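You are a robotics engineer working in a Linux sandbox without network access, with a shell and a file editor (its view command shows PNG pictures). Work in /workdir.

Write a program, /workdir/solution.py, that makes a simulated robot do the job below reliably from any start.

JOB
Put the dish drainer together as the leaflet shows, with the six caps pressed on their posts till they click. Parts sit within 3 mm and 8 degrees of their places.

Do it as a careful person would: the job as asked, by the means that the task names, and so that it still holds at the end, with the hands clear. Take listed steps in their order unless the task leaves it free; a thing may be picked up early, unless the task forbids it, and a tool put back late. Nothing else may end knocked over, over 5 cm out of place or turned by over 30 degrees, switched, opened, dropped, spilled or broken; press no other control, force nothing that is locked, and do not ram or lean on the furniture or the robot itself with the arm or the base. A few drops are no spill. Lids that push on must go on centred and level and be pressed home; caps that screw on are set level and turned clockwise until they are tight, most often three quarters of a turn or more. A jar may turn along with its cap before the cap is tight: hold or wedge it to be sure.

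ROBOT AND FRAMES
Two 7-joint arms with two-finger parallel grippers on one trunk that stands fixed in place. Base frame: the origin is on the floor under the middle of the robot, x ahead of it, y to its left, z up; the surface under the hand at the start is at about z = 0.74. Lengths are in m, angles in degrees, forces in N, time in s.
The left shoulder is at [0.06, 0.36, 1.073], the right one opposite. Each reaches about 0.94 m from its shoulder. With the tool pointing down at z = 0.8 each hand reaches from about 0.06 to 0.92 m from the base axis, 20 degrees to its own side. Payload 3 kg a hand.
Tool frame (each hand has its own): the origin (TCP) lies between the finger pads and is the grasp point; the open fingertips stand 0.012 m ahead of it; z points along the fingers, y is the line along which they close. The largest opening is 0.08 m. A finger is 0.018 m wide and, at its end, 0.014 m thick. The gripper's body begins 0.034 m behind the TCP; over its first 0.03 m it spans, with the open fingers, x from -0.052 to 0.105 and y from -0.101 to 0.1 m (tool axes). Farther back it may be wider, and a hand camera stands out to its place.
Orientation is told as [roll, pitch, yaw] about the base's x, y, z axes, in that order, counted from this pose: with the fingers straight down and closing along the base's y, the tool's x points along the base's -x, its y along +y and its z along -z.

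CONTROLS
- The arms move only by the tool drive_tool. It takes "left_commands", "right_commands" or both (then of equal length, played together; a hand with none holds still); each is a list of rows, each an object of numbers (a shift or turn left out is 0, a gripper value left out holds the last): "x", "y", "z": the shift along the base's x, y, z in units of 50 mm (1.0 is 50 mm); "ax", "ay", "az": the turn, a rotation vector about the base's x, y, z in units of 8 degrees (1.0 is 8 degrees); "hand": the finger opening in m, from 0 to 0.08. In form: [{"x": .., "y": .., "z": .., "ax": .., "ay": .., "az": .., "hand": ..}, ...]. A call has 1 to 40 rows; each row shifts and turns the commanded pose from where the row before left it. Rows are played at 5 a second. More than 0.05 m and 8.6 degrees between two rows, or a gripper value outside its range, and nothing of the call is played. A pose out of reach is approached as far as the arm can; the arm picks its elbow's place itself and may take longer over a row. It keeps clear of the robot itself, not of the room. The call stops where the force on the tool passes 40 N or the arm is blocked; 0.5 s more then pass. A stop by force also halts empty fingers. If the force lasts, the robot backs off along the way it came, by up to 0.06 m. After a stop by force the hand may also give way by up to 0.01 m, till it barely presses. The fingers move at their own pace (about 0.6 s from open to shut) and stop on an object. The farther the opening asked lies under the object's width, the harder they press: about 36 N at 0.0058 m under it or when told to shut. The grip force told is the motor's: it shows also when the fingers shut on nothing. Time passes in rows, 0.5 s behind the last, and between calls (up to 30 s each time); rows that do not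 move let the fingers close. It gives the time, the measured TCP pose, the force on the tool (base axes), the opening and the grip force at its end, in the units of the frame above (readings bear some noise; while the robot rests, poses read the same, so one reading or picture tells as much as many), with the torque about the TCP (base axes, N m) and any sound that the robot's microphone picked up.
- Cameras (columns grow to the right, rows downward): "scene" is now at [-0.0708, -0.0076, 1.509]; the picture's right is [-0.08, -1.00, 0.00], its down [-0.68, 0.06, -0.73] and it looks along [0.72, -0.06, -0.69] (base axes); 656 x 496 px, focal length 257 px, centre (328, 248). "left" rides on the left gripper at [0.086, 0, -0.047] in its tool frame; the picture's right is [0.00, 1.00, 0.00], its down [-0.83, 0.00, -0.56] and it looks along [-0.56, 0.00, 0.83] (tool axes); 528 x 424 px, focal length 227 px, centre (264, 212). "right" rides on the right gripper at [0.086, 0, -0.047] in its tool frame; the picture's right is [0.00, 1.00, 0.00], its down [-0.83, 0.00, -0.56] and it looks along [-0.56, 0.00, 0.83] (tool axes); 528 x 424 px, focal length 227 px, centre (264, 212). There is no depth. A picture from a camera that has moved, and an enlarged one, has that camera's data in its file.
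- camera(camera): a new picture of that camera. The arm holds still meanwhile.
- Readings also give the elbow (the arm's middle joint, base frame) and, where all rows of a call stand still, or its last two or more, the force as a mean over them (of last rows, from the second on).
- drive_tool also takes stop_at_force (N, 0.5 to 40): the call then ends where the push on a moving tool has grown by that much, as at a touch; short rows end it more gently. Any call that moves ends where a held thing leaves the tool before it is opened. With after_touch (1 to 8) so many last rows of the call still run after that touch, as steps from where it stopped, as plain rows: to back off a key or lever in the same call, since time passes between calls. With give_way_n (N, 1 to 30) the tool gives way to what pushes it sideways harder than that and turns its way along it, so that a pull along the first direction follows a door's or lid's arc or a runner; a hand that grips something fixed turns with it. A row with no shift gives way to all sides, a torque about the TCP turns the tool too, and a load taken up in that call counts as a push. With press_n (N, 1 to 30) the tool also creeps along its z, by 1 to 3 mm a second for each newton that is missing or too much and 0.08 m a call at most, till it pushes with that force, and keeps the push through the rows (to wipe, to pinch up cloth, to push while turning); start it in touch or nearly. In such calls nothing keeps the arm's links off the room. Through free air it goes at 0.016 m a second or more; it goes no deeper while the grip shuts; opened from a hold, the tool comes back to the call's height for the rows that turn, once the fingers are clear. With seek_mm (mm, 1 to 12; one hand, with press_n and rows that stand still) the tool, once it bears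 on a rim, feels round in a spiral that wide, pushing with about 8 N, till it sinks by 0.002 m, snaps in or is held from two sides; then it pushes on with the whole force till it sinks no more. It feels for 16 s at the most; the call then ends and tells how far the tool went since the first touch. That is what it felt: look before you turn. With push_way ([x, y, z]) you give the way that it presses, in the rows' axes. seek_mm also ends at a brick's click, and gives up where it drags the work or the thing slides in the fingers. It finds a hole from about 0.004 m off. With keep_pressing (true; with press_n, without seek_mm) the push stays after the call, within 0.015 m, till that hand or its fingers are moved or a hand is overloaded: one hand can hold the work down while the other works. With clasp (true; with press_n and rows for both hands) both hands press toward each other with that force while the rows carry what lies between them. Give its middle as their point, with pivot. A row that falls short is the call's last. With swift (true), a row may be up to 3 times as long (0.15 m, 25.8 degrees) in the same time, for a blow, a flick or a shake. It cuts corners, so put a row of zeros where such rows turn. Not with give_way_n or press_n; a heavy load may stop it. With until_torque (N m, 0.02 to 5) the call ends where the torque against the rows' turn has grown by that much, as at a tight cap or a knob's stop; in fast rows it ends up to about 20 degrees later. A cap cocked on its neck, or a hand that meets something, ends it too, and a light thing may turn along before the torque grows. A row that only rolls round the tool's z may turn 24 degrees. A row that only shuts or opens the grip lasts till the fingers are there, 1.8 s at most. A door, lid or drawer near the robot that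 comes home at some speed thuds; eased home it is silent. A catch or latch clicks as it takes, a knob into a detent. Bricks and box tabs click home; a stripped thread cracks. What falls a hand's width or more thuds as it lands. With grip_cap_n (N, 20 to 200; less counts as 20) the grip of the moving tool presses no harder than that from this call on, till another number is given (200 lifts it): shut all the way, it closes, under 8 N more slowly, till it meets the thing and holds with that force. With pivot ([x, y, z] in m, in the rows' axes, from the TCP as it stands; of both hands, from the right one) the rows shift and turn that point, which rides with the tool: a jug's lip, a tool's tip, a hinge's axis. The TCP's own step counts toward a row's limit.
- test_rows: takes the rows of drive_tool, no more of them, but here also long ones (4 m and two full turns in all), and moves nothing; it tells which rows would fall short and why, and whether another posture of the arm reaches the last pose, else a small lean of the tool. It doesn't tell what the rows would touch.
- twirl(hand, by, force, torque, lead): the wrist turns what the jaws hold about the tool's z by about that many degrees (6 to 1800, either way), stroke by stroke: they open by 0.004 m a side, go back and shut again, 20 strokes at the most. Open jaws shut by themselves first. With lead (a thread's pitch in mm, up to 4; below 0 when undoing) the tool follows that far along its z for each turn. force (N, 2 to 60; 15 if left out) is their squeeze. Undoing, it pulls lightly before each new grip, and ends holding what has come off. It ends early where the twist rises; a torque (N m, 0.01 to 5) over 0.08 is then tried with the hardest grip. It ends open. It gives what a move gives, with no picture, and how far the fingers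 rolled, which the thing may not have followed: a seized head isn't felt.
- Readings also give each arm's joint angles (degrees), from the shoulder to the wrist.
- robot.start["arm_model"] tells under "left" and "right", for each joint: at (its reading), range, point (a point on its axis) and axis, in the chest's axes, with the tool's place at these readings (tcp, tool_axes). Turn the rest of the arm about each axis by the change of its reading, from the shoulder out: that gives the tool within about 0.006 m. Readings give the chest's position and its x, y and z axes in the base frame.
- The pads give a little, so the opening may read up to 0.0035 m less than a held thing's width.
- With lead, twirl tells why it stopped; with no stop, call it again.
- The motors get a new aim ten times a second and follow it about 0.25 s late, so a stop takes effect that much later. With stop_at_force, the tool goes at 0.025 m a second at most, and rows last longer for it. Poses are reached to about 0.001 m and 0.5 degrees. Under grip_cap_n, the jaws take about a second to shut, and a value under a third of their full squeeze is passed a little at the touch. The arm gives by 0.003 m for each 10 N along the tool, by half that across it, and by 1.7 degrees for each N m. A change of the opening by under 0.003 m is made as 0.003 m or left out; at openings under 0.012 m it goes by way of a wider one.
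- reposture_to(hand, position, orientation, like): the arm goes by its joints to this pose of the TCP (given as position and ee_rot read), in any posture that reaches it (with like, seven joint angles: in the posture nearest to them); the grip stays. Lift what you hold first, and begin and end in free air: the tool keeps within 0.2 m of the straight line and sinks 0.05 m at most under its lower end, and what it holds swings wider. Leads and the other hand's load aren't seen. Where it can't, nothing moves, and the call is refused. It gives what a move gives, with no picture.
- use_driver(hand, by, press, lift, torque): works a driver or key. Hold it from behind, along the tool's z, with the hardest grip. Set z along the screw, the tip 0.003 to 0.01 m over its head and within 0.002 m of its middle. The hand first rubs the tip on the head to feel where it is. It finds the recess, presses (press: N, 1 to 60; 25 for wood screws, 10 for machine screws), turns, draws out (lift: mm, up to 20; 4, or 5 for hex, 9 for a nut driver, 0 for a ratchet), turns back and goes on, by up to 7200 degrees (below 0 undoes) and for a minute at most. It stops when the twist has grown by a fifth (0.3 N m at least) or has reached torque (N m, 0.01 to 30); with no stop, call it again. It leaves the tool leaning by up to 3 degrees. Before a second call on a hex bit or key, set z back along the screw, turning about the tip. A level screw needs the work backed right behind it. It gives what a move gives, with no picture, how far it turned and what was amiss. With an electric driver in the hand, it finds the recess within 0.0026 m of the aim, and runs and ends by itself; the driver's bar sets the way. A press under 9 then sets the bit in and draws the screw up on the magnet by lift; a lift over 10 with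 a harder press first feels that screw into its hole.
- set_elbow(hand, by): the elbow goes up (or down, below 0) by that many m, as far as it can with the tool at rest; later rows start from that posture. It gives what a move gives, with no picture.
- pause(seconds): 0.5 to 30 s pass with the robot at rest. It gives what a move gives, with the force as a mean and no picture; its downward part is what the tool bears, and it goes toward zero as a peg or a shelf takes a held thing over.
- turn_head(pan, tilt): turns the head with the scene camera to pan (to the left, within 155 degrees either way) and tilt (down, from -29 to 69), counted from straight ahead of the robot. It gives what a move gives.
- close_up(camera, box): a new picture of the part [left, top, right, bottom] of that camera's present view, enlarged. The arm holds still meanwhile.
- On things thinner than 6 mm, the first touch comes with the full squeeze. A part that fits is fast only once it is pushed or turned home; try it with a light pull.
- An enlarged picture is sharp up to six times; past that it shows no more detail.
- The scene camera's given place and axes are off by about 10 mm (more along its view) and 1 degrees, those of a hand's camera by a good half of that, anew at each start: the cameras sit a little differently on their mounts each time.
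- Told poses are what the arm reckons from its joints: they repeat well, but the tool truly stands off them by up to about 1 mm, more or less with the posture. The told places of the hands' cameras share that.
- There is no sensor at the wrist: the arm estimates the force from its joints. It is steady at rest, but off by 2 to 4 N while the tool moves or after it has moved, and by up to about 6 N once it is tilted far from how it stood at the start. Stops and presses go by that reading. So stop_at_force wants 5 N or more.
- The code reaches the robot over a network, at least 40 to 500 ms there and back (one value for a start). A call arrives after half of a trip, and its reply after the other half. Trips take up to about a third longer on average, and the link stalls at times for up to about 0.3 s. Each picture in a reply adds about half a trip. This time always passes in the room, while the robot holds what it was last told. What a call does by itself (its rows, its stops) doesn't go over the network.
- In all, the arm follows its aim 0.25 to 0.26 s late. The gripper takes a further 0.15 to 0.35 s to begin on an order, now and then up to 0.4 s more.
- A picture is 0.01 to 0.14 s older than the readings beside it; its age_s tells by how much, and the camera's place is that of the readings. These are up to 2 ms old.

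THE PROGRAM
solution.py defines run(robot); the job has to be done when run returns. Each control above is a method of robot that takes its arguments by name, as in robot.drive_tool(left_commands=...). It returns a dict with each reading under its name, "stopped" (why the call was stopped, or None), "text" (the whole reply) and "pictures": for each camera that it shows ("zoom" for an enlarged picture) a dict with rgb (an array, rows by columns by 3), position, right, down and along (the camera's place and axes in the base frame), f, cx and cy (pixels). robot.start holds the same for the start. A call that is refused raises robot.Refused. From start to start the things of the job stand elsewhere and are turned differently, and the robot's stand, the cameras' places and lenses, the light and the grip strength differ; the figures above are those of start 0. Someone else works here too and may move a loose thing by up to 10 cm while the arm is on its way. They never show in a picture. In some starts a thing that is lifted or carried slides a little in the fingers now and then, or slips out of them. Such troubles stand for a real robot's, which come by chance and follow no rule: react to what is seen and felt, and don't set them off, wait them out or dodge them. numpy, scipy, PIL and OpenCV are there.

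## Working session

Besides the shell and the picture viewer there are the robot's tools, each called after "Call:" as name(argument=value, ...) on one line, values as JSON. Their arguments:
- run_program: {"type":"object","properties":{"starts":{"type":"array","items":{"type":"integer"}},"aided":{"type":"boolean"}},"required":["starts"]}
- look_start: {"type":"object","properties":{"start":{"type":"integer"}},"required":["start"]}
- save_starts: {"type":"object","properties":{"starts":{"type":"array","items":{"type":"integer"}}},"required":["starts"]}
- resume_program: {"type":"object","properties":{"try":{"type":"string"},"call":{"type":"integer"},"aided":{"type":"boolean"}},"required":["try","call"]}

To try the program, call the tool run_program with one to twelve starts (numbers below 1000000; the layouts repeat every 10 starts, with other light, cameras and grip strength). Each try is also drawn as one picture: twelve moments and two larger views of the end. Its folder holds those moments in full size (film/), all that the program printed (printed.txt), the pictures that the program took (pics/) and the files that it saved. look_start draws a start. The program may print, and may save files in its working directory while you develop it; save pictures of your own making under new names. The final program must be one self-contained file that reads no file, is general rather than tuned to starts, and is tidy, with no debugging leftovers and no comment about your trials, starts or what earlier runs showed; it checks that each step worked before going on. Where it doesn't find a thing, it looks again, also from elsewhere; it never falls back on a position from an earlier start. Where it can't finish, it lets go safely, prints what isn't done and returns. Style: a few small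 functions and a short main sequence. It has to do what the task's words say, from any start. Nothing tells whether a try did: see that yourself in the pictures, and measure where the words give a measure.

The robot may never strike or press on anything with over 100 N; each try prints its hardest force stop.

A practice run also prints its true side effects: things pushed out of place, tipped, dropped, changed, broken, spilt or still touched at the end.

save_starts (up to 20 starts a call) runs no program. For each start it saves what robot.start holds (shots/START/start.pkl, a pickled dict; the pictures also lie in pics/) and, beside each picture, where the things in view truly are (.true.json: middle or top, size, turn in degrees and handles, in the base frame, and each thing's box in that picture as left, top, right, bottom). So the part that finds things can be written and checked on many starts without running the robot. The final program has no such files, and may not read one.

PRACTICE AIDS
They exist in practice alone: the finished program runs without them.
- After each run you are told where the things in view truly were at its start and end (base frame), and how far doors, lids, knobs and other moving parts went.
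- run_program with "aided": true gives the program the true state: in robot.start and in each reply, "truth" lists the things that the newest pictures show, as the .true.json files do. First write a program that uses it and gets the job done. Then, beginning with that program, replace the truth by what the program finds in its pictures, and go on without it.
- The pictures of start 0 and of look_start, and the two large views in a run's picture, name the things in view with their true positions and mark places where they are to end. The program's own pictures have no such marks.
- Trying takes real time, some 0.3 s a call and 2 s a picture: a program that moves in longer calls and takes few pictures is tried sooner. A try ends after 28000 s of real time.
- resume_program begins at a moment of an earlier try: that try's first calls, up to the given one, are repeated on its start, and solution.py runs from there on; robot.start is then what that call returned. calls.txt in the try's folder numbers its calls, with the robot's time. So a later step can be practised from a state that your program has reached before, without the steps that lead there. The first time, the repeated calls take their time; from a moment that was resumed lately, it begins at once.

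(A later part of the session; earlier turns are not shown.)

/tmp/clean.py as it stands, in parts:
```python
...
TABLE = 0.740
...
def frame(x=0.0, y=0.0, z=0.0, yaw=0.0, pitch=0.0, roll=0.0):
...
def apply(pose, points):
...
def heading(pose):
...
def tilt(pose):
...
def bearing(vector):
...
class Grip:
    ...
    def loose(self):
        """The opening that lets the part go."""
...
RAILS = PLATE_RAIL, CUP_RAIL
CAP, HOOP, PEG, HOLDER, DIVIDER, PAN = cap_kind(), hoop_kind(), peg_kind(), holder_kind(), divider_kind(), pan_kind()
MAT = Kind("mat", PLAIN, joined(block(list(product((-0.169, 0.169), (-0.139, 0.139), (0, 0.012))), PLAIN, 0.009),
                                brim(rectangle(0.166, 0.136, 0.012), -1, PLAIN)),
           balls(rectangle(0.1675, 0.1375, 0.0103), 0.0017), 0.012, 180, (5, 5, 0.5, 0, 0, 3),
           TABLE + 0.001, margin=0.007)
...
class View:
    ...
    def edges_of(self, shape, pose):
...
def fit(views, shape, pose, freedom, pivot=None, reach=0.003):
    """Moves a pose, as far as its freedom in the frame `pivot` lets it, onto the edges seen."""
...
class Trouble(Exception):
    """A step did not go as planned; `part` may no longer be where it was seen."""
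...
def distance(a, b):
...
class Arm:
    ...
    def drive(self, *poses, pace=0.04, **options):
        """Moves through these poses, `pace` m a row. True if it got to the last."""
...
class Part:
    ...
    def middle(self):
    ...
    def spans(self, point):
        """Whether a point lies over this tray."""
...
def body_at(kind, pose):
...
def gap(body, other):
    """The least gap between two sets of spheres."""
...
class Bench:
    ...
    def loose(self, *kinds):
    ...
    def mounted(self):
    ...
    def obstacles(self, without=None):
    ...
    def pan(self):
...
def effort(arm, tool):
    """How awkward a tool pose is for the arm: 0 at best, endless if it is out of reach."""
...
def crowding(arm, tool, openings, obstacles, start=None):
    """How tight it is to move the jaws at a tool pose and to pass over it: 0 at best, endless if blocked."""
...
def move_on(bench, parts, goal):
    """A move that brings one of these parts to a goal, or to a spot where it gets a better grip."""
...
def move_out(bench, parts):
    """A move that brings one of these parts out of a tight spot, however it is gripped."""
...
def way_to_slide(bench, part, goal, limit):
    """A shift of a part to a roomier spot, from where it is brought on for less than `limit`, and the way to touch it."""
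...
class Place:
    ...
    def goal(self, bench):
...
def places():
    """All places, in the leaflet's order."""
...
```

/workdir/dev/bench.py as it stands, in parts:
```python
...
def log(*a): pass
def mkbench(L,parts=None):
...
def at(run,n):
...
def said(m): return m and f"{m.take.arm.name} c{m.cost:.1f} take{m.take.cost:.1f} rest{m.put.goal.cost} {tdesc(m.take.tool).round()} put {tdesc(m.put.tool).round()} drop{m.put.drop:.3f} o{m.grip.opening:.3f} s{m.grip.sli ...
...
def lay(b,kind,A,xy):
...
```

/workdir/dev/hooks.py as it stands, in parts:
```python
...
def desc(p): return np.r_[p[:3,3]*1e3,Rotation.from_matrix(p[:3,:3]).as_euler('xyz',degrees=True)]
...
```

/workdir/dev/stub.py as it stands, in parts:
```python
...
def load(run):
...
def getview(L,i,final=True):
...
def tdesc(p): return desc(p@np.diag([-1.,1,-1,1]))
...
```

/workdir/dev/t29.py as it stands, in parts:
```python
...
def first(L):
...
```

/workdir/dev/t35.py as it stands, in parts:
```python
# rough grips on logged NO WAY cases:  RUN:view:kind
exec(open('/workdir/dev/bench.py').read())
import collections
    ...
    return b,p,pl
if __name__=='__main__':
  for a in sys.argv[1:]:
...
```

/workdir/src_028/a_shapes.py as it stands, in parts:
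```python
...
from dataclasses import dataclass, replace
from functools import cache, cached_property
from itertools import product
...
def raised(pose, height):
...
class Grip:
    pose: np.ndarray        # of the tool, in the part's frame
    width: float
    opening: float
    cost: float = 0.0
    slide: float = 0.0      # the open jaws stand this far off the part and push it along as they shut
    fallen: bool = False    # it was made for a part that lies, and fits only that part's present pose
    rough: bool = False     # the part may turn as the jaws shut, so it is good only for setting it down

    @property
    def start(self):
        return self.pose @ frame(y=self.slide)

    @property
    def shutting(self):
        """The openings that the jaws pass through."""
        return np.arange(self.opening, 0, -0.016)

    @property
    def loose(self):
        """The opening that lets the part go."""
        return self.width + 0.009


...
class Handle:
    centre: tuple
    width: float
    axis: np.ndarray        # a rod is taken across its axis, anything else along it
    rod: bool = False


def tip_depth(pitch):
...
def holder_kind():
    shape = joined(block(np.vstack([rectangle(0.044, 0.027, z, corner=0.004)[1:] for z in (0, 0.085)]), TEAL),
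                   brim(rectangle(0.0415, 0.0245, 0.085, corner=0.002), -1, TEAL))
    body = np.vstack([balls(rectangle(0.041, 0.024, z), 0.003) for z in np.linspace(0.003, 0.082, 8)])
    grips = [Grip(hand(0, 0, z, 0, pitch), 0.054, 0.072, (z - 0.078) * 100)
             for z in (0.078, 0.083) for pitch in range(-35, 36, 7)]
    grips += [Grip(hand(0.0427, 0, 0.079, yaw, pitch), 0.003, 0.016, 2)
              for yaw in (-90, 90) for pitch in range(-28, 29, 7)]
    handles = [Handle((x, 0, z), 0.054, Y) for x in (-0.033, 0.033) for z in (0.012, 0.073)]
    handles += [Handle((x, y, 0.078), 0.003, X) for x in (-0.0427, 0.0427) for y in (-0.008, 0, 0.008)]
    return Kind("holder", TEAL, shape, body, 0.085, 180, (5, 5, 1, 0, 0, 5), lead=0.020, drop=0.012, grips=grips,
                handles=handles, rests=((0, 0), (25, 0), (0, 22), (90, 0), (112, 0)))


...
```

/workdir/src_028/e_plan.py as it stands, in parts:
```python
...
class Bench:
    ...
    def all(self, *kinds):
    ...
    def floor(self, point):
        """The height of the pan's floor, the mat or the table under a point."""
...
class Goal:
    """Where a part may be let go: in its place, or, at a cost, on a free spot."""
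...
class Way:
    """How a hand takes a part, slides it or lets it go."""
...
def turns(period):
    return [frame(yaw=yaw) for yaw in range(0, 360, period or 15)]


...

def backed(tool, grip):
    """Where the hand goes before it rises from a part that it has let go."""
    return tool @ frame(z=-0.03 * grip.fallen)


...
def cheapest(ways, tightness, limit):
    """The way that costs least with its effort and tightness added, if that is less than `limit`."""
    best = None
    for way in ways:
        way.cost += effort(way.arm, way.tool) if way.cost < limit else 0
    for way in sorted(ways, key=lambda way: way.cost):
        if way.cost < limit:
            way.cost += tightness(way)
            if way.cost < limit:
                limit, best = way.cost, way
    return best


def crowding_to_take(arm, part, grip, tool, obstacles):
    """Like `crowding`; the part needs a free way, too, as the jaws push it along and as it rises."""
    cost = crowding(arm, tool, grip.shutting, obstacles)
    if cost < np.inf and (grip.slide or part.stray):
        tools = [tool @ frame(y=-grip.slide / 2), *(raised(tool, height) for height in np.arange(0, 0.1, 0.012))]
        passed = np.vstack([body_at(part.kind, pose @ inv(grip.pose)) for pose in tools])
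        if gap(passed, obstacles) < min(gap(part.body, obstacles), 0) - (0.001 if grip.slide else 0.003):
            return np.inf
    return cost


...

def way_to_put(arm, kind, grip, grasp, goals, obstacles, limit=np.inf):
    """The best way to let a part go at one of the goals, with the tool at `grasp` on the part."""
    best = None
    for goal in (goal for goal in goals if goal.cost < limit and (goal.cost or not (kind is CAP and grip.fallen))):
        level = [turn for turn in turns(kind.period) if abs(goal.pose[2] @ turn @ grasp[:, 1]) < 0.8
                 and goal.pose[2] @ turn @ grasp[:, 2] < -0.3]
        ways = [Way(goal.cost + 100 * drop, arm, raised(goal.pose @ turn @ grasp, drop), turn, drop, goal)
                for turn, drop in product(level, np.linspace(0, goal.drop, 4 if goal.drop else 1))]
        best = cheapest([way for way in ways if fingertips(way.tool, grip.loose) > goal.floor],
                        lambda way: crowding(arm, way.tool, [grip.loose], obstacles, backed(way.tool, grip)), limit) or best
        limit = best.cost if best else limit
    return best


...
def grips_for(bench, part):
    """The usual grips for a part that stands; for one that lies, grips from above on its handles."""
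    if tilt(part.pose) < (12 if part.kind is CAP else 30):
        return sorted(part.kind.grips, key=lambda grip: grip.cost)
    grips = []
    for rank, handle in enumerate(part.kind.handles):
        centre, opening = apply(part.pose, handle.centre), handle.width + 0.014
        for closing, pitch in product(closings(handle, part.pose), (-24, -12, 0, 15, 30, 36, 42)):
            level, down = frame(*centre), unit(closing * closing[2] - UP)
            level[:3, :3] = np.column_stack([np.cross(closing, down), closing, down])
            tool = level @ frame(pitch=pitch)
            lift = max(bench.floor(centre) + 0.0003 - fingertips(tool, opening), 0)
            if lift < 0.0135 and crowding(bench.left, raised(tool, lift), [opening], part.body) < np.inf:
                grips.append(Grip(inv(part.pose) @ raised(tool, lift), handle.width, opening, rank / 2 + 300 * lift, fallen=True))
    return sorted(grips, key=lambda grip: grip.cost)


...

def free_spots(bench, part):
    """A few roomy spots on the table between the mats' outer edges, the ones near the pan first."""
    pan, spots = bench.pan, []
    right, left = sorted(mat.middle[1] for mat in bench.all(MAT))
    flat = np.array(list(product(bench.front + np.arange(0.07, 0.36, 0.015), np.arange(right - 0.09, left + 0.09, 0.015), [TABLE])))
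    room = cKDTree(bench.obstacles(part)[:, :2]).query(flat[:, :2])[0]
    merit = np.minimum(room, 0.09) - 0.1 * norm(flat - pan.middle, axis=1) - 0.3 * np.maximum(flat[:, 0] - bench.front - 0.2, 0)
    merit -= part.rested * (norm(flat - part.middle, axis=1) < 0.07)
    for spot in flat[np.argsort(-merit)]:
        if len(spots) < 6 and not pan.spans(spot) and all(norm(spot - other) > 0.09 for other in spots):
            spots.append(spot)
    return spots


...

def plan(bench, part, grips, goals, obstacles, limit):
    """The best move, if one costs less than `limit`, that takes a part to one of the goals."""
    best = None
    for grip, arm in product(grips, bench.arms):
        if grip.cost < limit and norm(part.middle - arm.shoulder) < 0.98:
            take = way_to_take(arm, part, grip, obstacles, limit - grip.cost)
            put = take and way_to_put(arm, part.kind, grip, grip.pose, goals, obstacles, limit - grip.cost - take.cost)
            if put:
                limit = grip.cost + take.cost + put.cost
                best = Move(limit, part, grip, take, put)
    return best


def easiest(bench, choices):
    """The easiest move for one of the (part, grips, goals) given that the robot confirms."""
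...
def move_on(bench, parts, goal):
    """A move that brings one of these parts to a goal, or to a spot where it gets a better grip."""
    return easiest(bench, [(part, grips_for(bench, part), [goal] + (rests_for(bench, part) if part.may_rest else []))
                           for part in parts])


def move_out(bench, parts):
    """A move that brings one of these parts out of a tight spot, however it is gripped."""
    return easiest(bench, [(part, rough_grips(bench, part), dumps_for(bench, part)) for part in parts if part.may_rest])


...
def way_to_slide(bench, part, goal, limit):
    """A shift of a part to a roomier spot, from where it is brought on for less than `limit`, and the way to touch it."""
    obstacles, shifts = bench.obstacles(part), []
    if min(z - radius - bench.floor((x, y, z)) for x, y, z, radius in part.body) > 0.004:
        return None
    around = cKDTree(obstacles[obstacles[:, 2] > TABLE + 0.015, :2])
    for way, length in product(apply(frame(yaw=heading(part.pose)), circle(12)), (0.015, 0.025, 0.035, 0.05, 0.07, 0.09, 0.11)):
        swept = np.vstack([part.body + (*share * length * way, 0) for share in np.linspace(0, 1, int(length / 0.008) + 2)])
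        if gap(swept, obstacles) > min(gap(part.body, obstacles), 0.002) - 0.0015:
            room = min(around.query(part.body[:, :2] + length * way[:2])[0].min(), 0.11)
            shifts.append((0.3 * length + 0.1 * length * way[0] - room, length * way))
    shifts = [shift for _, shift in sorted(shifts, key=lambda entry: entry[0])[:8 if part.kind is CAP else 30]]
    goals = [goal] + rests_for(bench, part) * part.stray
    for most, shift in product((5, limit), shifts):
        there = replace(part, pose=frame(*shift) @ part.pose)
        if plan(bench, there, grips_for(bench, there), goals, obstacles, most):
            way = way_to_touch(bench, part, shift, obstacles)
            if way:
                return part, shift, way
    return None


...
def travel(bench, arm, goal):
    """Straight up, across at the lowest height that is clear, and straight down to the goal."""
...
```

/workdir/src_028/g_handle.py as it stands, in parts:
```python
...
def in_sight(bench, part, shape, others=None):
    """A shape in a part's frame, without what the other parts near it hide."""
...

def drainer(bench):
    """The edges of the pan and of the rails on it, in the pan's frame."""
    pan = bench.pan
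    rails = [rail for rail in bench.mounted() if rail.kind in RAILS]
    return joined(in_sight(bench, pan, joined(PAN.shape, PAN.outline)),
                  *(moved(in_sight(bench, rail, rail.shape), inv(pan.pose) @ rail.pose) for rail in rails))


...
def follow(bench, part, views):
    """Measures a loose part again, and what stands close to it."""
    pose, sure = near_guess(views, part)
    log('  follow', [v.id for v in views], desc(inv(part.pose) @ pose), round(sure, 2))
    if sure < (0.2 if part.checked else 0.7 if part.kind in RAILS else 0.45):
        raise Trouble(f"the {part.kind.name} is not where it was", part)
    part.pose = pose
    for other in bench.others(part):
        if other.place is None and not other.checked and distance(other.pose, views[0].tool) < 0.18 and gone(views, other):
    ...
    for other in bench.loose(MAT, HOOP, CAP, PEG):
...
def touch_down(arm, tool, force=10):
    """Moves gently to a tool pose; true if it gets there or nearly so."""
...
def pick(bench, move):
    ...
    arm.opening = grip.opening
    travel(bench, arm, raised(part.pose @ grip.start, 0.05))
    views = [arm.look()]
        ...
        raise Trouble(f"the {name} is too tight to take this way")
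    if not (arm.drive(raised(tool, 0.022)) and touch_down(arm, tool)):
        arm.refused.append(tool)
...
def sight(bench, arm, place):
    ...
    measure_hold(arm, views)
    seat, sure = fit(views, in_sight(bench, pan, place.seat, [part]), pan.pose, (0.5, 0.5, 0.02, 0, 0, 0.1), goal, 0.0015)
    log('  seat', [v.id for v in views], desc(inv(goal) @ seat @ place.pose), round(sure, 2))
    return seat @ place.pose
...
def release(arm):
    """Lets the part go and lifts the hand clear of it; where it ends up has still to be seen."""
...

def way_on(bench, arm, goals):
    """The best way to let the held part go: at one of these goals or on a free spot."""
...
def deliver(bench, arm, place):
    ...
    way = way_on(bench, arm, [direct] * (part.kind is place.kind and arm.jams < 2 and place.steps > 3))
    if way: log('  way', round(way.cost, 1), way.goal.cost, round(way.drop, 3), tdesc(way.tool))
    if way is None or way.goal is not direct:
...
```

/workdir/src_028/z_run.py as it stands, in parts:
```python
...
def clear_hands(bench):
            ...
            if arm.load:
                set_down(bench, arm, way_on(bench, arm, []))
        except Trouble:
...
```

```bash
cd /workdir; cat > dev/t37.py <<'E'
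# t37.py n,n,.. count seed [v]: random fallen parts off the drainer -> chain of plans
exec(open('/workdir/dev/bench.py').read())
import collections
RUNS=['028_start76','028_start78','028_start79','028_start83','028_start82','028_start84','028_start85','028_start80','027_start62']
def settle_pose(b,kind,G,rough):
    xy=apply(G,(0,0,kind.height/2))[:2]; tl=tilt(G); yaw=bearing(G[:3,2])
    if rough: return lay(b,kind,frame(*-apply(G,(0,0,kind.height/2)))@G,xy)
    if tl<45 and kind.hidden<0: A=frame(yaw=heading(G))
    elif kind is HOOP: A=frame(yaw=yaw+90,roll=90)
    else: A=frame(yaw=yaw,pitch=90)
    return lay(b,kind,A,xy)
def make(n,k,seed):
    rng=np.random.default_rng([n,k,seed]); run=RUNS[rng.integers(len(RUNS))]
    try: b=at(run,max(n,1))
    except IndexError: b=at(RUNS[0],max(n,1))
    pl=places()[n]; kind=pl.kind; part=sorted(b.loose(kind),key=lambda p:p.middle[0])[0]; part.stray=True; home=part.middle
    if any(np.allclose(pl.pose,m.place) for m in b.mounted()): return make(n,k+1000,seed)
    att={CAP:[(90,0),(180,0),(90,0)],HOOP:[(0,90)],PEG:[(90,0)],HOLDER:[(90,0),(0,90),(180,0),(0,90)],DIVIDER:[(90,0)]}.get(kind,[(90,0),(0,0)])
    for _ in range(500):
        p,r=att[k%len(att)]; xy=(home+(b.pan.middle-home)*rng.uniform(0,.7))[:2]+rng.normal(0,.045,2)
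        yaw=rng.uniform(0,360) if kind not in RAILS else rng.normal(0,25)
        part.pose=lay(b,kind,frame(yaw=yaw,pitch=p,roll=r),xy)
        if gap(part.body,b.obstacles(part))>-0.001 and not b.pan.spans(part.middle) and xy[0]>b.front+.02: break
    return run,b,pl,part
def chain(b,pl,part):
    out=[]; goal=pl.goal(b)
    for step in range(9):
        m=move_on(b,[part],goal)
        if m is None:
            w=way_to_slide(b,part,goal,99)
            if w: part.pose=frame(*w[1])@part.pose; out.append('slide'); continue
        m=m or move_out(b,[part])
        if not m: return False,out+['NO']
        out.append(('rough ' if m.grip.rough else '')+f"{m.take.arm.name[0]}{m.cost:.0f}"+(f"->{desc(m.put.goal.pose)[[0,1]].round().astype(int)}" if m.put.goal.cost else ''))
        if m.put.goal.cost==0: return True,out
        part.rested+=1; part.pose=settle_pose(b,part.kind,m.put.goal.pose,m.grip.rough)
    return False,out
if __name__=='__main__':
  for n in map(int,sys.argv[1].split(',')):
    ok=0; steps=0; t=time.time()
    for k in range(int(sys.argv[2])):
        run,b,pl,part=make(n,k,int(sys.argv[3])); d=desc(part.pose).round().astype(int)
        good,out=chain(b,pl,part); ok+=good; steps+=len(out)
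        if not good or len(sys.argv)>4: print('  ',n,k,run[-2:],d,out,flush=True)
    print(n,pl.kind.name,ok,'of',sys.argv[2],'steps',steps,'time',round(time.time()-t),flush=True)
E
(timeout 560 python3 dev/t37.py 1,2,18,19 8 0 > /tmp/a.txt 2>&1 &) ; timeout 560 python3 dev/t37.py 9,14,15,17,5 8 0 2>&1 | cut -c1-200; sleep 5; cut -c1-200 /tmp/a.txt
```

```text
   9 1 79 [ 644 -216  748   90    0   13] ['r84->[ 883 -126]', 'r87->[ 772 -331]', 'r78->[ 712 -331]', 'r79->[ 802 -331]', 'slide', 'slide', 'slide', 'slide', 'slide']
   9 4 62 [ 704 -242  744   90    0 -165] ['slide', 'r78->[ 717 -312]', 'r78->[ 806 -313]', 'r77->[ 717 -312]', 'r78->[ 806 -313]', 'slide', 'slide', 'slide', 'slide']
   9 7 82 [ 635 -225  744   90    0  137] ['slide', 'r81->[ 744 -314]', 'r82->[ 833 -315]', 'r77->[ 744 -314]', 'r82->[ 833 -315]', 'slide', 'slide', 'slide', 'slide']
9 hoop 5 of 8 steps 38 time 237
Traceback (most recent call last):
  File "/workdir/dev/t37.py", line 42, in <module>
    run,b,pl,part=make(n,k,int(sys.argv[3])); d=desc(part.pose).round().astype(int)
                  ~~~~^^^^^^^^^^^^^^^^^^^^^^
  File "/workdir/dev/t37.py", line 16, in make
    pl=places()[n]; kind=pl.kind; part=sorted(b.loose(kind),key=lambda p:p.middle[0])[0]; part.stray=True; home=part.middle
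                                       ~~~~~~~~~~~~~~~~~~~~~~~~~~~~~~~~~~~~~~~~~~~~~~^^^
IndexError: list index out of range
   1 0 82 [681 311 756   0  90   0] ['rough l29->[842  82]', 'NO']
   1 2 84 [591 226 752   3  90   0] ['slide', 'r78->[833 -64]', 'NO']
   1 4 84 [673 299 756  34  90   0] ['slide', 'r83->[833 -64]', 'NO']
   1 6 85 [633 428 756  11  90   0] ['l67->[832  94]', 'NO']
1 plate rail 4 of 8 steps 15 time 65
   2 0 80 [690 259 756  47  90   0] ['r65->[830 -46]', 'NO']
   2 2 82 [753 356 756  18  90   0] ['rough l53->[830 -11]', 'rough r47->[843 -85]', 'rough r57->[843 -10]', 'rough l39->[843  65]', 'NO']
   2 4 80 [728 294 756 -13  90   0] ['slide', 'r86->[830 -46]', 'NO']
```

```bash
cd /workdir; cut -c1-200 /tmp/a.txt | tail -n +9; python3 - <<'E'
def sub(f,a,b,n=1):
    s=open(f).read(); assert s.count(a)==n,(f,a,s.count(a)); open(f,'w').write(s.replace(a,b))
s=open('src/e_plan.py').read()
i=s.index('def free_spots'); j=s.index('def plan(')
s=s[:i]+'''def free_spots(bench, part, count):
    """Roomy spots on the table between the mats' outer edges, the ones near the pan first."""
    pan, spots = bench.pan, []
    right, left = sorted(mat.middle[1] for mat in bench.all(MAT))
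    flat = np.array(list(product(bench.front + np.arange(0.07, 0.36, 0.015), np.arange(right - 0.09, left + 0.09, 0.015), [TABLE])))
    room = cKDTree(bench.obstacles(part)[:, :2]).query(flat[:, :2])[0]
    merit = np.minimum(room, 0.09) - 0.1 * norm(flat - pan.middle, axis=1) - 0.3 * np.maximum(flat[:, 0] - bench.front - 0.2, 0)
    merit -= part.rested * (norm(flat - part.middle, axis=1) < 0.07)
    for spot in flat[np.argsort(-merit)]:
        if len(spots) < count and not pan.spans(spot) and all(norm(spot - other) > 0.07 for other in spots):
            spots.append(spot)
    return spots


def laid(bench, kind, spot, attitude):
    """The pose of a part with this attitude just over a spot."""
    body = body_at(kind, attitude)
    return frame(*spot[:2] - body[:, :2].mean(0), bench.floor(spot) + 0.002 - (body[:, 2] - body[:, 3]).min()) @ attitude


def outlook(bench, part, goal, attitude):
    """A function that tells the cost of going on to a goal from a spot where a part rests in this attitude."""
    kind, obstacles = part.kind, bench.obstacles(part)
    settled = replace(part, pose=laid(bench, kind, part.middle, attitude))
    grips = [grip for grip in grips_for(bench, settled)[:90]
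             if any(way_to_put(arm, kind, grip, grip.pose, [goal], obstacles) for arm in bench.arms)]

    @cache
    def cost(spot, yaw):
        there = replace(part, pose=laid(bench, kind, np.array(spot), frame(yaw=yaw) @ attitude))
        move = plan(bench, there, grips, [goal], obstacles, 60)
        return move.cost if move else 100
    return cost


def rests_for(bench, part, goal):
    """Goals at which a part may be set down for a new grip, best where that grip takes it to `goal`."""
    kind, obstacles, goals = part.kind, bench.obstacles(part), []
    onward = outlook(bench, part, goal, frame(pitch=kind.rests[0][0], roll=kind.rests[0][1]))
    for (rank, (pitch, roll)), (far, spot) in product(enumerate(kind.rests), enumerate(free_spots(bench, part, 12))):
        arm, attitude = bench.arms[int(spot[1] < 0)], frame(pitch=pitch, roll=roll)
        toward = bearing(arm.shoulder - spot) - bearing(attitude[:3, 2]) + 45 * arm.side
        for yaw in range(0, 360, 30) if pitch or roll or kind.period else (0,):
            pose = laid(bench, kind, spot, frame(yaw=yaw) @ attitude)
            if gap(body_at(kind, pose), obstacles) > 0.008:
                final = kind.hidden > 0 or tilt(pose) < 45
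                ahead = onward(tuple(spot), yaw * bool(kind.period or kind.hidden > 0)) if final else 100
                awry = abs((yaw - toward + 180) % 360 - 180) / 15 * (ahead == 100)
                drop = 0.06 if kind in RAILS and rank else 0.009
                goals.append(Goal(pose, drop, 8 + 15 * rank + far / 2 + ahead / 2 + awry + 60 * (kind.hidden > 0), bench.floor(spot)))
    return sorted(goals, key=lambda goal: goal.cost)


def dumps_for(bench, part):
    """Goals within easy reach at which a part may be set down as it lies now."""
    obstacles, goals = bench.obstacles(part), []
    for spot, yaw in product(free_spots(bench, part, 6), range(0, 360, 45)):
        pose = laid(bench, part.kind, spot, frame(yaw=yaw) @ frame(*-part.middle) @ part.pose)
        if gap(body_at(part.kind, pose), obstacles) > 0.008:
            stretch = min(norm(spot - arm.shoulder) for arm in bench.arms) - 0.78
            goals.append(Goal(pose, 0.012, 12 + 300 * max(stretch, 0), bench.floor(spot)))
    return sorted(goals, key=lambda goal: goal.cost)


'''+s[j:]
s=s.replace('''    return easiest(bench, [(part, grips_for(bench, part), [goal] + (rests_for(bench, part) if part.may_rest else []))
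                           for part in parts])
''','''    direct = easiest(bench, [(part, grips_for(bench, part), [goal]) for part in parts])
    if direct and direct.cost < 30:
        return direct
    return easiest(bench, [(part, grips_for(bench, part), [goal] + (rests_for(bench, part, goal) if part.may_rest else []))
                           for part in parts])
''')
s=s.replace('goals = [goal] + rests_for(bench, part) * part.stray','goals = [goal] + (rests_for(bench, part, goal) if part.stray and part.may_rest else [])')
open('src/e_plan.py','w').write(s)
sub('dev/t37.py','''    pl=places()[n]; kind=pl.kind; part''','''    pl=places()[n]; kind=pl.kind
    if not b.loose(kind): return make(n,k+1000,seed)
    part''')
E
(timeout 500 python3 dev/t37.py 1,2,18,19 8 0 v > /tmp/a.txt 2>&1 &) ; timeout 500 python3 dev/t37.py 9,14,15,17,5 8 0 v 2>&1 | cut -c1-200; sleep 5; cut -c1-200 /tmp/a.txt
```

```text
   2 6 78 [659 440 756  38  90   0] ['rough l13->[666 415]', 'rough l15->[731 373]', 'rough l16->[666 415]', 'rough l16->[731 373]', 'NO']
2 cup rail 4 of 8 steps 22 time 195
   9 0 83 [700 -99 744  90   0 -28] ['slide', 'l81->[671 362]', 'l12']
   9 1 79 [ 644 -216  748   90    0   13] ['r86->[ 702 -324]', 'l18']
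   9 2 76 [ 667 -432  748   90    0 -149] ['slide', 'l14']
   9 3 80 [ 666 -259  748   90    0 -102] ['l22']
   9 4 62 [ 704 -242  744   90    0 -165] ['slide', 'r82->[ 728 -280]', 'l21']
   9 5 80 [ 518 -328  744   90    0   94] ['l86->[623 327]', 'l12']
   9 6 78 [ 641 -288  748   90    0  -56] ['r81->[ 703 -177]', 'l13']
   9 7 82 [ 635 -225  744   90    0  137] ['slide', 'l91->[656 337]', 'l14']
9 hoop 8 of 8 steps 18 time 275
   14 0 78 [ 803 -377  748   90    0 -129] ['r80->[ 778 -231]', 'r15']
   14 1 76 [ 729 -265  748   90    0  -87] ['r20']
   14 2 80 [ 615 -271  748   90    0  117] ['slide', 'r82->[ 668 -304]', 'r17']
   14 3 80 [ 805 -396  748   90    0 -168] ['r14']
   14 4 78 [ 830 -122  748   90    0  -59] ['r81->[ 778 -231]', 'r15']
   14 5 76 [ 734 -186  748   90    0   -4] ['r13']
   14 6 78 [752 -66 744  90   0 -29] ['r83->[ 778 -231]', 'r15']
   14 7 76 [ 541 -233  744   90    0   49] ['r21']
14 hoop 8 of 8 steps 13 time 47
   15 0 79 [766  43 748 -62  90   0] ['l78->[742 302]', 'l11']
   15 1 79 [ 814  230  752 -144   90    0] ['l28']
   15 2 80 [ 742  247  752 -179   90    0] ['l11']
   15 3 83 [ 815  101  748 -124   90    0] ['slide', 'l82->[728 309]', 'l11']
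   15 4 83 [ 774  362  752 -174   90    0] ['l12']
   15 5 79 [828 174 748 172  90   0] ['slide', 'l80->[714 351]', 'l11']
   15 6 79 [799  91 748  82  90   0] ['NO']
   1 0 82 [681 311 756   0  90   0] ['l53->[833 -85]', 'r32']
   1 1 82 [675 359 745   0   0 -26] ['l1']
   1 2 84 [591 226 752   3  90   0] ['slide', 'l38->[683 283]', 'l1']
   1 3 82 [586 284 741   0   0  -7] ['slide', 'l1']
   1 4 84 [673 299 756  34  90   0] ['l38->[683 283]', 'l1']
   1 5 80 [608 273 745   0   0  -6] ['l22']
   1 6 85 [633 428 756  11  90   0] ['l39->[652 438]', 'l2']
   1 7 80 [631 264 745   0   0  21] ['l2']
1 plate rail 8 of 8 steps 14 time 48
   2 0 80 [690 259 756  47  90   0] ['r50->[830  28]', 'l30']
   2 1 79 [726 339 745   0   0 -12] ['slide', 'l5']
   2 2 82 [753 356 756  18  90   0] ['slide', 'l59->[833 -85]', 'r31']
   2 3 62 [703 339 745   0   0 -30] ['l1']
   2 4 80 [728 294 756 -13  90   0] ['slide', 'l49->[830 -42]', 'r29']
   2 5 85 [734 421 745   0   0 -30] ['slide', 'l1']
   2 6 78 [659 440 756  38  90   0] ['l45->[833 168]', 'l8']
   2 7 84 [766 276 745   0   0 -22] ['slide', 'l1']
2 cup rail 8 of 8 steps 17 time 71
   18 0 62 [ 782  249  789 -171   90    0] ['l19->[685 284]', 'l4']
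 [790 288 768  90   0 106] ['rough l20->[631 386]', 'rough l16->[646 446]', 'rough l16->[616 371]', 'rough l16->[631 431]', 'NO']
   18 7 83 [ 860  381  772   90    0 -155] ['rough l17->[726 385]', 'rough l16->[786 415]', 'rough l16->[726 385]', 'rough l16->[786 415]', 'NO']
18 holder 4 of 8 steps 30 time 298
Traceback (most recent call last):
  File "/workdir/dev/t37.py", line 42, in <module>
    ok=0; steps=0; t=time.time()
                      ~~~~~~~~^^
  File "/workdir/dev/t37.py", line 16, in make
    pl=places()[n]; kind=pl.kind
    
IndexError: list index out of range
```

```bash
cd /workdir; pkill -f t37.py; python3 - <<'E'
def sub(f,a,b,n=1):
    s=open(f).read(); assert s.count(a)==n,(f,a,s.count(a)); open(f,'w').write(s.replace(a,b))
sub('src/e_plan.py','direct.cost < 30','direct.cost < 20')
s=open('src/g_handle.py').read()
i=s.index('def way_on'); j=s.index('    if way: log(\'  way\'')
s=s[:i]+'''def way_on(bench, arm, goal, may_insert):
    """The best way to let the held part go: at its goal, if that is allowed, or on a free spot."""
    part, direct = arm.load, [goal] * may_insert
    best = partial(way_to_put, arm, part.kind, arm.grip, inv(arm.hold), bench.obstacles(part))
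    if arm.grip.rough:
        return best(dumps_for(bench, part))
    return best(direct, 20) or best(direct + rests_for(bench, part, goal))


def set_down(bench, arm, way=None):
    """Sets the held part down in this way or, if there is none, where it came from."""
    tool = way.tool if way else arm.source
    travel(bench, arm, raised(tool, 0.025))
    touch_down(arm, tool, 7)
    if way is None:
        arm.refused.append(tool)
    arm.load.rested += 1
    release(arm)


def deliver(bench, arm, place):
    """Puts the held part into its place or, if this grip is not good for that, down for a new one."""
    part, direct = arm.load, place.goal(bench)
    way = way_on(bench, arm, direct, part.kind is place.kind and arm.jams < 2 and place.steps > 3)
'''+s[j:]
open('src/g_handle.py','w').write(s)
sub('src/a_shapes.py','import cache, cached_property','import cache, cached_property, partial')
sub('src/e_plan.py','def way_to_put(arm, kind, grip, grasp, goals, obstacles, limit=np.inf):','def way_to_put(arm, kind, grip, grasp, obstacles, goals, limit=np.inf):')
sub('src/e_plan.py','way_to_put(arm, kind, grip, grip.pose, [goal], obstacles)','way_to_put(arm, kind, grip, grip.pose, obstacles, [goal])')
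sub('src/e_plan.py','way_to_put(arm, part.kind, grip, grip.pose, goals, obstacles, limit','way_to_put(arm, part.kind, grip, grip.pose, obstacles, goals, limit')
sub('src/z_run.py','set_down(bench, arm, way_on(bench, arm, []))','set_down(bench, arm)')
sub('src/e_plan.py','for part in parts if part.may_rest])','for part in parts\n                           if part.may_rest and part.kind is not HOLDER])')
sub('src/g_handle.py','''    if sure < (0.2 if part.checked else 0.7 if part.kind in RAILS else 0.45):
        raise Trouble(f"the {part.kind.name} is not where it was", part)
    part.pose = pose
''','''    if sure > (0.2 if part.checked else 0.7 if part.kind in RAILS else 0.45):
        part.pose = pose
    elif not (part.checked and screened(bench, part, views[0])):
        raise Trouble(f"the {part.kind.name} is not where it was", part)
''')
sub('src/g_handle.py','''def drainer(bench):''','''def screened(bench, part, view):
    """Whether other parts hide much of a part from a view."""
    seen, whole = (len(view.edges_of(shape, part.pose)) for shape in (in_sight(bench, part, part.shape), part.shape))
    return seen < 0.7 * whole


def drainer(bench):''')
sub('src/g_handle.py','''    seat, sure = fit(views, in_sight(bench, pan, place.seat, [part]), pan.pose, (0.5, 0.5, 0.02, 0, 0, 0.1), goal, 0.0015)
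    log('  seat', [v.id for v in views], desc(inv(goal) @ seat @ place.pose), round(sure, 2))''','''    seat = fit(views, in_sight(bench, pan, place.seat, [part]), pan.pose, (0.5, 0.5, 0.02, 0, 0, 0.1), goal, 0.0015)[0]
    log('  seat', [v.id for v in views], desc(inv(goal) @ seat @ place.pose))''')
E
cat > dev/t38.py <<'E'
exec(open('/workdir/dev/bench.py').read())
for r,ids in (('028_start81',(107,116,125)),('028_start82',(85,94,103))):
    L=load(r)
    for i in ids:
        b=mkbench(L,L['views'][i]['parts']); v=getview(L,i); p=min(b.loose(CAP),key=lambda p:distance(p.pose,v.tool)); p.stray=True
        print(r,i,[len(v.edges_of(s,p.pose)) for s in (in_sight(b,p,p.shape),p.shape)],screened(b,p,v))
E
python3 dev/t38.py; (timeout 400 python3 dev/t37.py 18,19 8 0 v > /tmp/a.txt 2>&1 &) ; timeout 400 python3 dev/t37.py 17,5 8 0 v 2>&1 | cut -c1-200; sleep 5; cut -c1-200 /tmp/a.txt
```

```text
028_start81 107 [15, 45] True
028_start81 116 [15, 45] True
028_start81 125 [15, 45] True
028_start82 85 [13, 45] True
028_start82 94 [11, 45] True
028_start82 103 [12, 45] True
   17 0 78 [690 451 752  57  90   0] ['l11']
   17 1 78 [740 442 752 130  90   0] ['l11']
   17 2 80 [ 831  180  752 -167   90    0] ['l12']
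   17 3 79 [754 180 748  74  90   0] ['rough l22->[632 362]', 'l11']
   17 4 80 [787 194 752 161  90   0] ['l77->[741 227]', 'l11']
   17 5 78 [ 777  245  748 -162   90    0] ['slide', 'l82->[728 398]', 'l12']
   17 6 80 [746 275 752  79  90   0] ['l21']
   17 7 78 [772 394 752 135  90   0] ['l12']
17 peg 8 of 8 steps 12 time 89
   5 0 85 [ 704 -105  754  179   90    0] ['slide', 'l36->[682 379]', 'l2']
   5 1 78 [694 -92 758 180   0  14] ['r125->[ 660 -196]', 'r103->[ 736 -195]', 'r103->[ 661 -209]', 'l35->[670 394]', 'l2']
   5 2 80 [ 721 -392  754  -19   90    0] ['slide', 'r63->[621 184]', 'l2']
   18 0 62 [ 782  249  789 -171   90    0] ['l19->[685 284]', 'l4']
   18 1 62 [828 168 768  90   0 -74] ['NO']
```

```bash
cd /workdir; pkill -f t37.py; cat > dev/t39.py <<'E'
import sys,cProfile,pstats
a=sys.argv[1:]; __name__='x'
exec(open('/workdir/dev/t37.py').read())
run,b,pl,part=make(int(a[0]),int(a[1]),0); goal=pl.goal(b)
t=time.time(); R=rests_for(b,part,goal); print('rests',len(R),round(time.time()-t,1),'grips',len(grips_for(b,part)))
cProfile.run('m=move_on(b,[part],goal)','/tmp/p'+a[0]); print(said(m)); pstats.Stats('/tmp/p'+a[0]).sort_stats('cumtime').print_stats(16)
E
(timeout 300 python3 dev/t39.py 18 1 > /tmp/a.txt 2>&1 &) ; timeout 300 python3 dev/t39.py 5 1 2>&1 | grep -v "^$" | cut -c1-130 | sed 's/  */ /g'; sleep 3; grep -v "^$" /tmp/a.txt| cut -c1-130 | sed 's/  */ /g'
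```

```text
rests 444 18.3 grips 120
right c125.1 take1.6 rest112.01386303428345 [694. -92. 755. 0. -12. 90.] put [ 659. -199. 767. -18. 48. 40.] drop0.009 o0
Sun Dec 27 00:20:10 2026 /tmp/p5
 10099826 function calls (10096331 primitive calls) in 32.237 seconds
 Ordered by: cumulative time
 List reduced from 190 to 16 due to restriction <16>
 ncalls tottime percall cumtime percall filename:lineno(function)
 1 0.000 0.000 32.239 32.239 {built-in method builtins.exec}
 1 0.000 0.000 32.239 32.239 <string>:1(<module>)
 1 0.001 0.001 32.239 32.239 <string>:1289(move_on)
 7883 0.081 0.000 23.734 0.003 <string>:1111(cheapest)
 263 1.775 0.007 22.922 0.087 <string>:1140(way_to_put)
 14 0.029 0.002 22.281 1.592 <string>:1265(plan)
 1 0.012 0.012 22.234 22.234 <string>:1236(rests_for)
 5973 0.194 0.000 16.381 0.003 <string>:1100(crowding)
 23363 5.538 0.000 16.097 0.001 <string>:769(room)
 4102 0.034 0.000 13.676 0.003 <string>:1149(<lambda>)
 12 0.000 0.000 12.934 1.078 <string>:1228(cost)
 2 0.000 0.000 9.355 4.677 <string>:1278(easiest)
24599/21104 0.024 0.000 8.738 0.000 {built-in method builtins.any}
 1 0.002 0.002 8.716 8.716 <string>:1221(outlook)
 180 0.003 0.000 8.712 0.048 <string>:1226(<genexpr>)
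 1434 0.119 0.000 8.009 0.006 <string>:1135(way_to_take)
```

```bash
cd /workdir; sleep 45; grep -v "^$" /tmp/a.txt| cut -c1-130 | sed 's/  */ /g' | head -16; cat > dev/t40.py <<'E'
import sys,collections
a=sys.argv[1:]; __name__='x'
exec(open('/workdir/dev/t37.py').read())
for k in a[1:]:
  run,b,pl,part=make(int(a[0]),int(k),0); goal=pl.goal(b); obs=b.obstacles(part)
  G=grips_for(b,part); print(k,run,desc(part.pose).round(),'open end toward',round(bearing(part.pose[:3,2])),len(G))
  for g in G:
    T=part.pose@g.pose; print('   ',tdesc(T).round(),g.width,[(round(effort(arm,T),1),round(crowding(arm,T,g.shutting,obs),1)) for arm in b.arms],why(b.left,T,g.opening,b,part))
E
timeout 100 python3 dev/t40.py 18 1 3 | cut -c1-170 | head -24
```

```text
1 027_start62 [828. 168. 768.  90.   0. -74.] open end toward -164 0
3 028_start83 [899. 396. 772.  90.   0. -96.] open end toward 174 0
```

```bash
cd /workdir; pkill -f t39.py; python3 - <<'E'
def sub(f,a,b,n=1):
    s=open(f).read(); assert s.count(a)==n,(f,a,s.count(a)); open(f,'w').write(s.replace(a,b))
A,P,H='src/a_shapes.py','src/e_plan.py','src/g_handle.py'
sub(A,'''so it is good only for setting it down
''','''so it is good only for setting it down
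    inside: bool = False    # one finger goes inside the part, so the hand comes in along the fingers
''')
sub(A,'''    rod: bool = False
''','''    rod: bool = False
    inside: bool = False
''')
sub(A,'Handle((x, y, 0.078), 0.003, X) for x in (-0.0427, 0.0427) for y in (-0.008, 0, 0.008)]','Handle((x, y, 0.078), 0.003, X, inside=True) for x in (-0.0427, 0.0427) for y in (-0.008, 0, 0.008)]')
sub(P,'''def backed(tool, grip):''','''def entry(tool, grip):
    """The pose that the hand comes straight down to, on its way to take a part."""
    return tool @ frame(z=-0.04 * grip.inside)


def backed(tool, grip):''')
sub(P,'cost = crowding(arm, tool, grip.shutting, obstacles)','cost = crowding(arm, tool, grip.shutting, obstacles, entry(tool, grip))')
sub(P,'''    if cost < np.inf and (grip.slide or part.stray):
''','''    if cost < np.inf and grip.rough and crowding(arm, tool, [grip.opening], part.body) == np.inf:
        return np.inf
    if cost < np.inf and (grip.slide or part.stray):
''')
sub(P,'''            if lift < 0.0135 and crowding(bench.left, raised(tool, lift), [opening], part.body) < np.inf:
                grips.append(Grip(inv(part.pose) @ raised(tool, lift), handle.width, opening, rank / 2 + 300 * lift, fallen=True))
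''','''            tool = raised(tool, lift)
            grip = Grip(inv(part.pose) @ tool, handle.width, opening, rank / 2 + 300 * lift, fallen=True, inside=handle.inside)
            if lift < 0.0135 and crowding(bench.left, tool, [opening], part.body, entry(tool, grip)) < np.inf:
                grips.append(grip)
''')
sub(P,'''    best = None
    for goal in (goal for goal in goals if goal.cost < limit and (goal.cost or not (kind is CAP and grip.fallen))):
        level = [turn for turn in turns(kind.period) if abs(goal.pose[2] @ turn @ grasp[:, 1]) < 0.8
                 and goal.pose[2] @ turn @ grasp[:, 2] < -0.3]
        ways = [Way(goal.cost + 100 * drop, arm, raised(goal.pose @ turn @ grasp, drop), turn, drop, goal)
                for turn, drop in product(level, np.linspace(0, goal.drop, 4 if goal.drop else 1))]
''','''    best, turned = None, turns(kind.period) @ grasp
    for goal in goals:
        if goal.cost >= limit or distance(goal.pose, frame(*arm.shoulder)) > 1.02 or (kind is CAP and grip.fallen and not goal.cost):
            continue
        _, closing, pointing, _ = (goal.pose[2] @ turned).T
        level = turns(kind.period)[(abs(closing) < 0.8) & (pointing < -0.3)]
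        ways = [Way(goal.cost + 100 * drop, arm, raised(goal.pose @ turn @ grasp, drop), turn, drop, goal)
                for turn, drop in product(level, np.linspace(0, goal.drop, 4 if goal.drop > 0.01 else 1 + bool(goal.drop)))]
''')
sub(P,'distance(goal.pose, frame(*arm.shoulder)) > 1.02','norm(goal.pose[:3, 3] - arm.shoulder) > 1.0')
sub(P,'return [frame(yaw=yaw) for yaw in range(0, 360, period or 15)]','return np.array([frame(yaw=yaw) for yaw in range(0, 360, period or 15)])')
sub(P,'''                goals.append(Goal(pose, drop, 8 + 15 * rank + far / 2 + ahead / 2 + awry + 60 * (kind.hidden > 0), bench.floor(spot)))
    return sorted(goals, key=lambda goal: goal.cost)''','''                if ahead < 100 or (far < 8 and yaw % 60 == 0):
                    goals.append(Goal(pose, drop, 8 + 15 * rank + far / 2 + ahead / 2 + awry + 60 * (kind.hidden > 0), bench.floor(spot)))
    return sorted(goals, key=lambda goal: goal.cost)''')
sub(H,'travel(bench, arm, raised(part.pose @ grip.start, 0.05))','travel(bench, arm, raised(entry(part.pose @ grip.start, grip), 0.05))')
sub(H,'if not (arm.drive(raised(tool, 0.022)) and touch_down(arm, tool)):','if not (arm.drive(entry(tool, grip) if grip.inside else raised(tool, 0.022)) and touch_down(arm, tool)):')
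E
timeout 100 python3 dev/t40.py 18 1 3 | cut -c1-170 | head -14; (timeout 300 python3 dev/t37.py 18 8 0 v > /tmp/a.txt 2>&1 &) ; timeout 300 python3 dev/t37.py 19,17 8 0 v 2>&1 | cut -c1-200; sleep 5; cut -c1-200 /tmp/a.txt
```

```text
1 027_start62 [828. 168. 768.  90.   0. -74.] open end toward -164 4
    [ 742.  188.  760.    0.   42. -164.] 0.003 [(np.float64(4.9), inf), (np.float64(7.4), inf)] -9.0 cap0 reach 0.169 w -147
    [ 742.  188.  760.    0.   36. -164.] 0.003 [(np.float64(4.4), inf), (inf, inf)] -9.0 cap0 reach 0.165 w -147
    [ 765.  106.  760.    0.   36. -164.] 0.003 [(np.float64(4.3), inf), (np.float64(4.5), inf)] -9.0 cap0 reach 0.117 w -141
    [ 765.  106.  760.    0.   42. -164.] 0.003 [(np.float64(4.8), inf), (np.float64(5.0), inf)] -9.0 cap0 reach 0.122 w -140
3 028_start83 [899. 396. 772.  90.   0. -96.] open end toward 174 4
    [825. 446. 764.   0.  36. 174.] 0.003 [(inf, 0.0), (inf, 0.0)] 18.2 table0 reach 0.109 w -193
    [825. 446. 764.   0.  42. 174.] 0.003 [(inf, 0.0), (inf, 0.0)] 11.4 table0 reach 0.113 w -193
    [817. 361. 764.   0.  36. 174.] 0.003 [(np.float64(4.8), 0.0), (inf, 0.0)] 13.3 divider4 reach 0.123 w -186
    [817. 361. 764.   0.  42. 174.] 0.003 [(np.float64(5.3), 0.0), (inf, 0.0)] 11.4 table0 reach 0.126 w -186
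   19 0 80 [791 212 743 132  90   0] ['slide', 'l87->[644 259]', 'l19']
   19 1 80 [909 217 747 154  90   0] ['slide', 'l98->[644 259]', 'l19']
   19 2 76 [847 218 743 103  90   0] ['slide', 'l90->[686 235]', 'l17']
   19 3 80 [ 768  150  747 -102   90    0] ['l86->[734 283]', 'l18']
   19 4 76 [787 203 747 172  90   0] ['slide', 'l18']
   19 5 78 [792 212 743 -47  90   0] ['l82->[630 422]', 'l17']
   19 6 62 [728 135 743 -25  90   0] ['slide', 'l87->[686 235]', 'l17']
   19 7 76 [757 265 747  94  90   0] ['l85->[644 259]', 'l19']
19 divider 8 of 8 steps 20 time 153
   17 0 78 [690 451 752  57  90   0] ['l11']
   17 1 78 [740 442 752 130  90   0] ['l11']
   17 2 80 [ 831  180  752 -167   90    0] ['l12']
   17 3 79 [754 180 748  74  90   0] ['rough l22->[632 362]', 'l11']
   17 4 80 [787 194 752 161  90   0] ['l77->[741 227]', 'l11']
   17 5 78 [ 777  245  748 -162   90    0] ['slide', 'l82->[728 398]', 'l12']
   17 6 80 [746 275 752  79  90   0] ['l21']
   17 7 78 [772 394 752 135  90   0] ['l12']
17 peg 8 of 8 steps 12 time 87
   18 0 62 [ 782  249  789 -171   90    0] ['l19->[685 284]', 'l4']
```

```bash
cd /workdir; pkill -f t37.py; cat > dev/t41.py <<'E'
import sys,collections
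a=sys.argv[1:]; __name__='x'
exec(open('/workdir/dev/t37.py').read())
for k in a[1:]:
  run,b,pl,part=make(int(a[0]),int(k),0); goal=pl.goal(b); obs=b.obstacles(part)
  t=time.time(); R=rests_for(b,part,goal); print(k,len(R),round(time.time()-t),[round(r.cost) for r in R[::20]],flush=True)
  for g in grips_for(b,part):
    for arm in b.arms:
      t=time.time(); w=way_to_put(arm,part.kind,g,g.pose,obs,[goal]+R); print('  ',arm.name,w and (round(w.cost),w.goal.cost,tdesc(w.tool).round()),round(time.time()-t,1),flush=True)
E
timeout 100 python3 dev/t41.py 18 1 | cut -c1-170 | head -24
```

```text
1 419 93 [10, 10, 12, 13, 14, 25, 25, 27, 28, 29, 29, 31, 40, 40, 42, 44, 46, 107, 114, 122, 127]
   left (14, np.float64(9.844664858194584), array([671., 240., 825.,   0., -48., -30.])) 0.1
   right (5, 0.0, array([ 716., -121.,  825.,    0.,  -48.,   90.])) 0.0
   left (15, np.float64(9.902675587503333), array([693., 241., 825.,   0., -54.,  -0.])) 0.0
   right (6, 0.0, array([ 716., -121.,  833.,    0.,  -54.,   90.])) 0.0
   left (15, np.float64(9.844664858194584), array([714., 314., 825.,   0., -54., -30.])) 0.0
   right (6, 0.0, array([ 630., -120.,  833.,    0.,  -54.,   90.])) 0.0
   left (14, np.float64(9.844664858194584), array([714., 314., 825.,   0., -48., -30.])) 0.0
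   right (5, 0.0, array([ 630., -120.,  825.,    0.,  -48.,   90.])) 0.0
```

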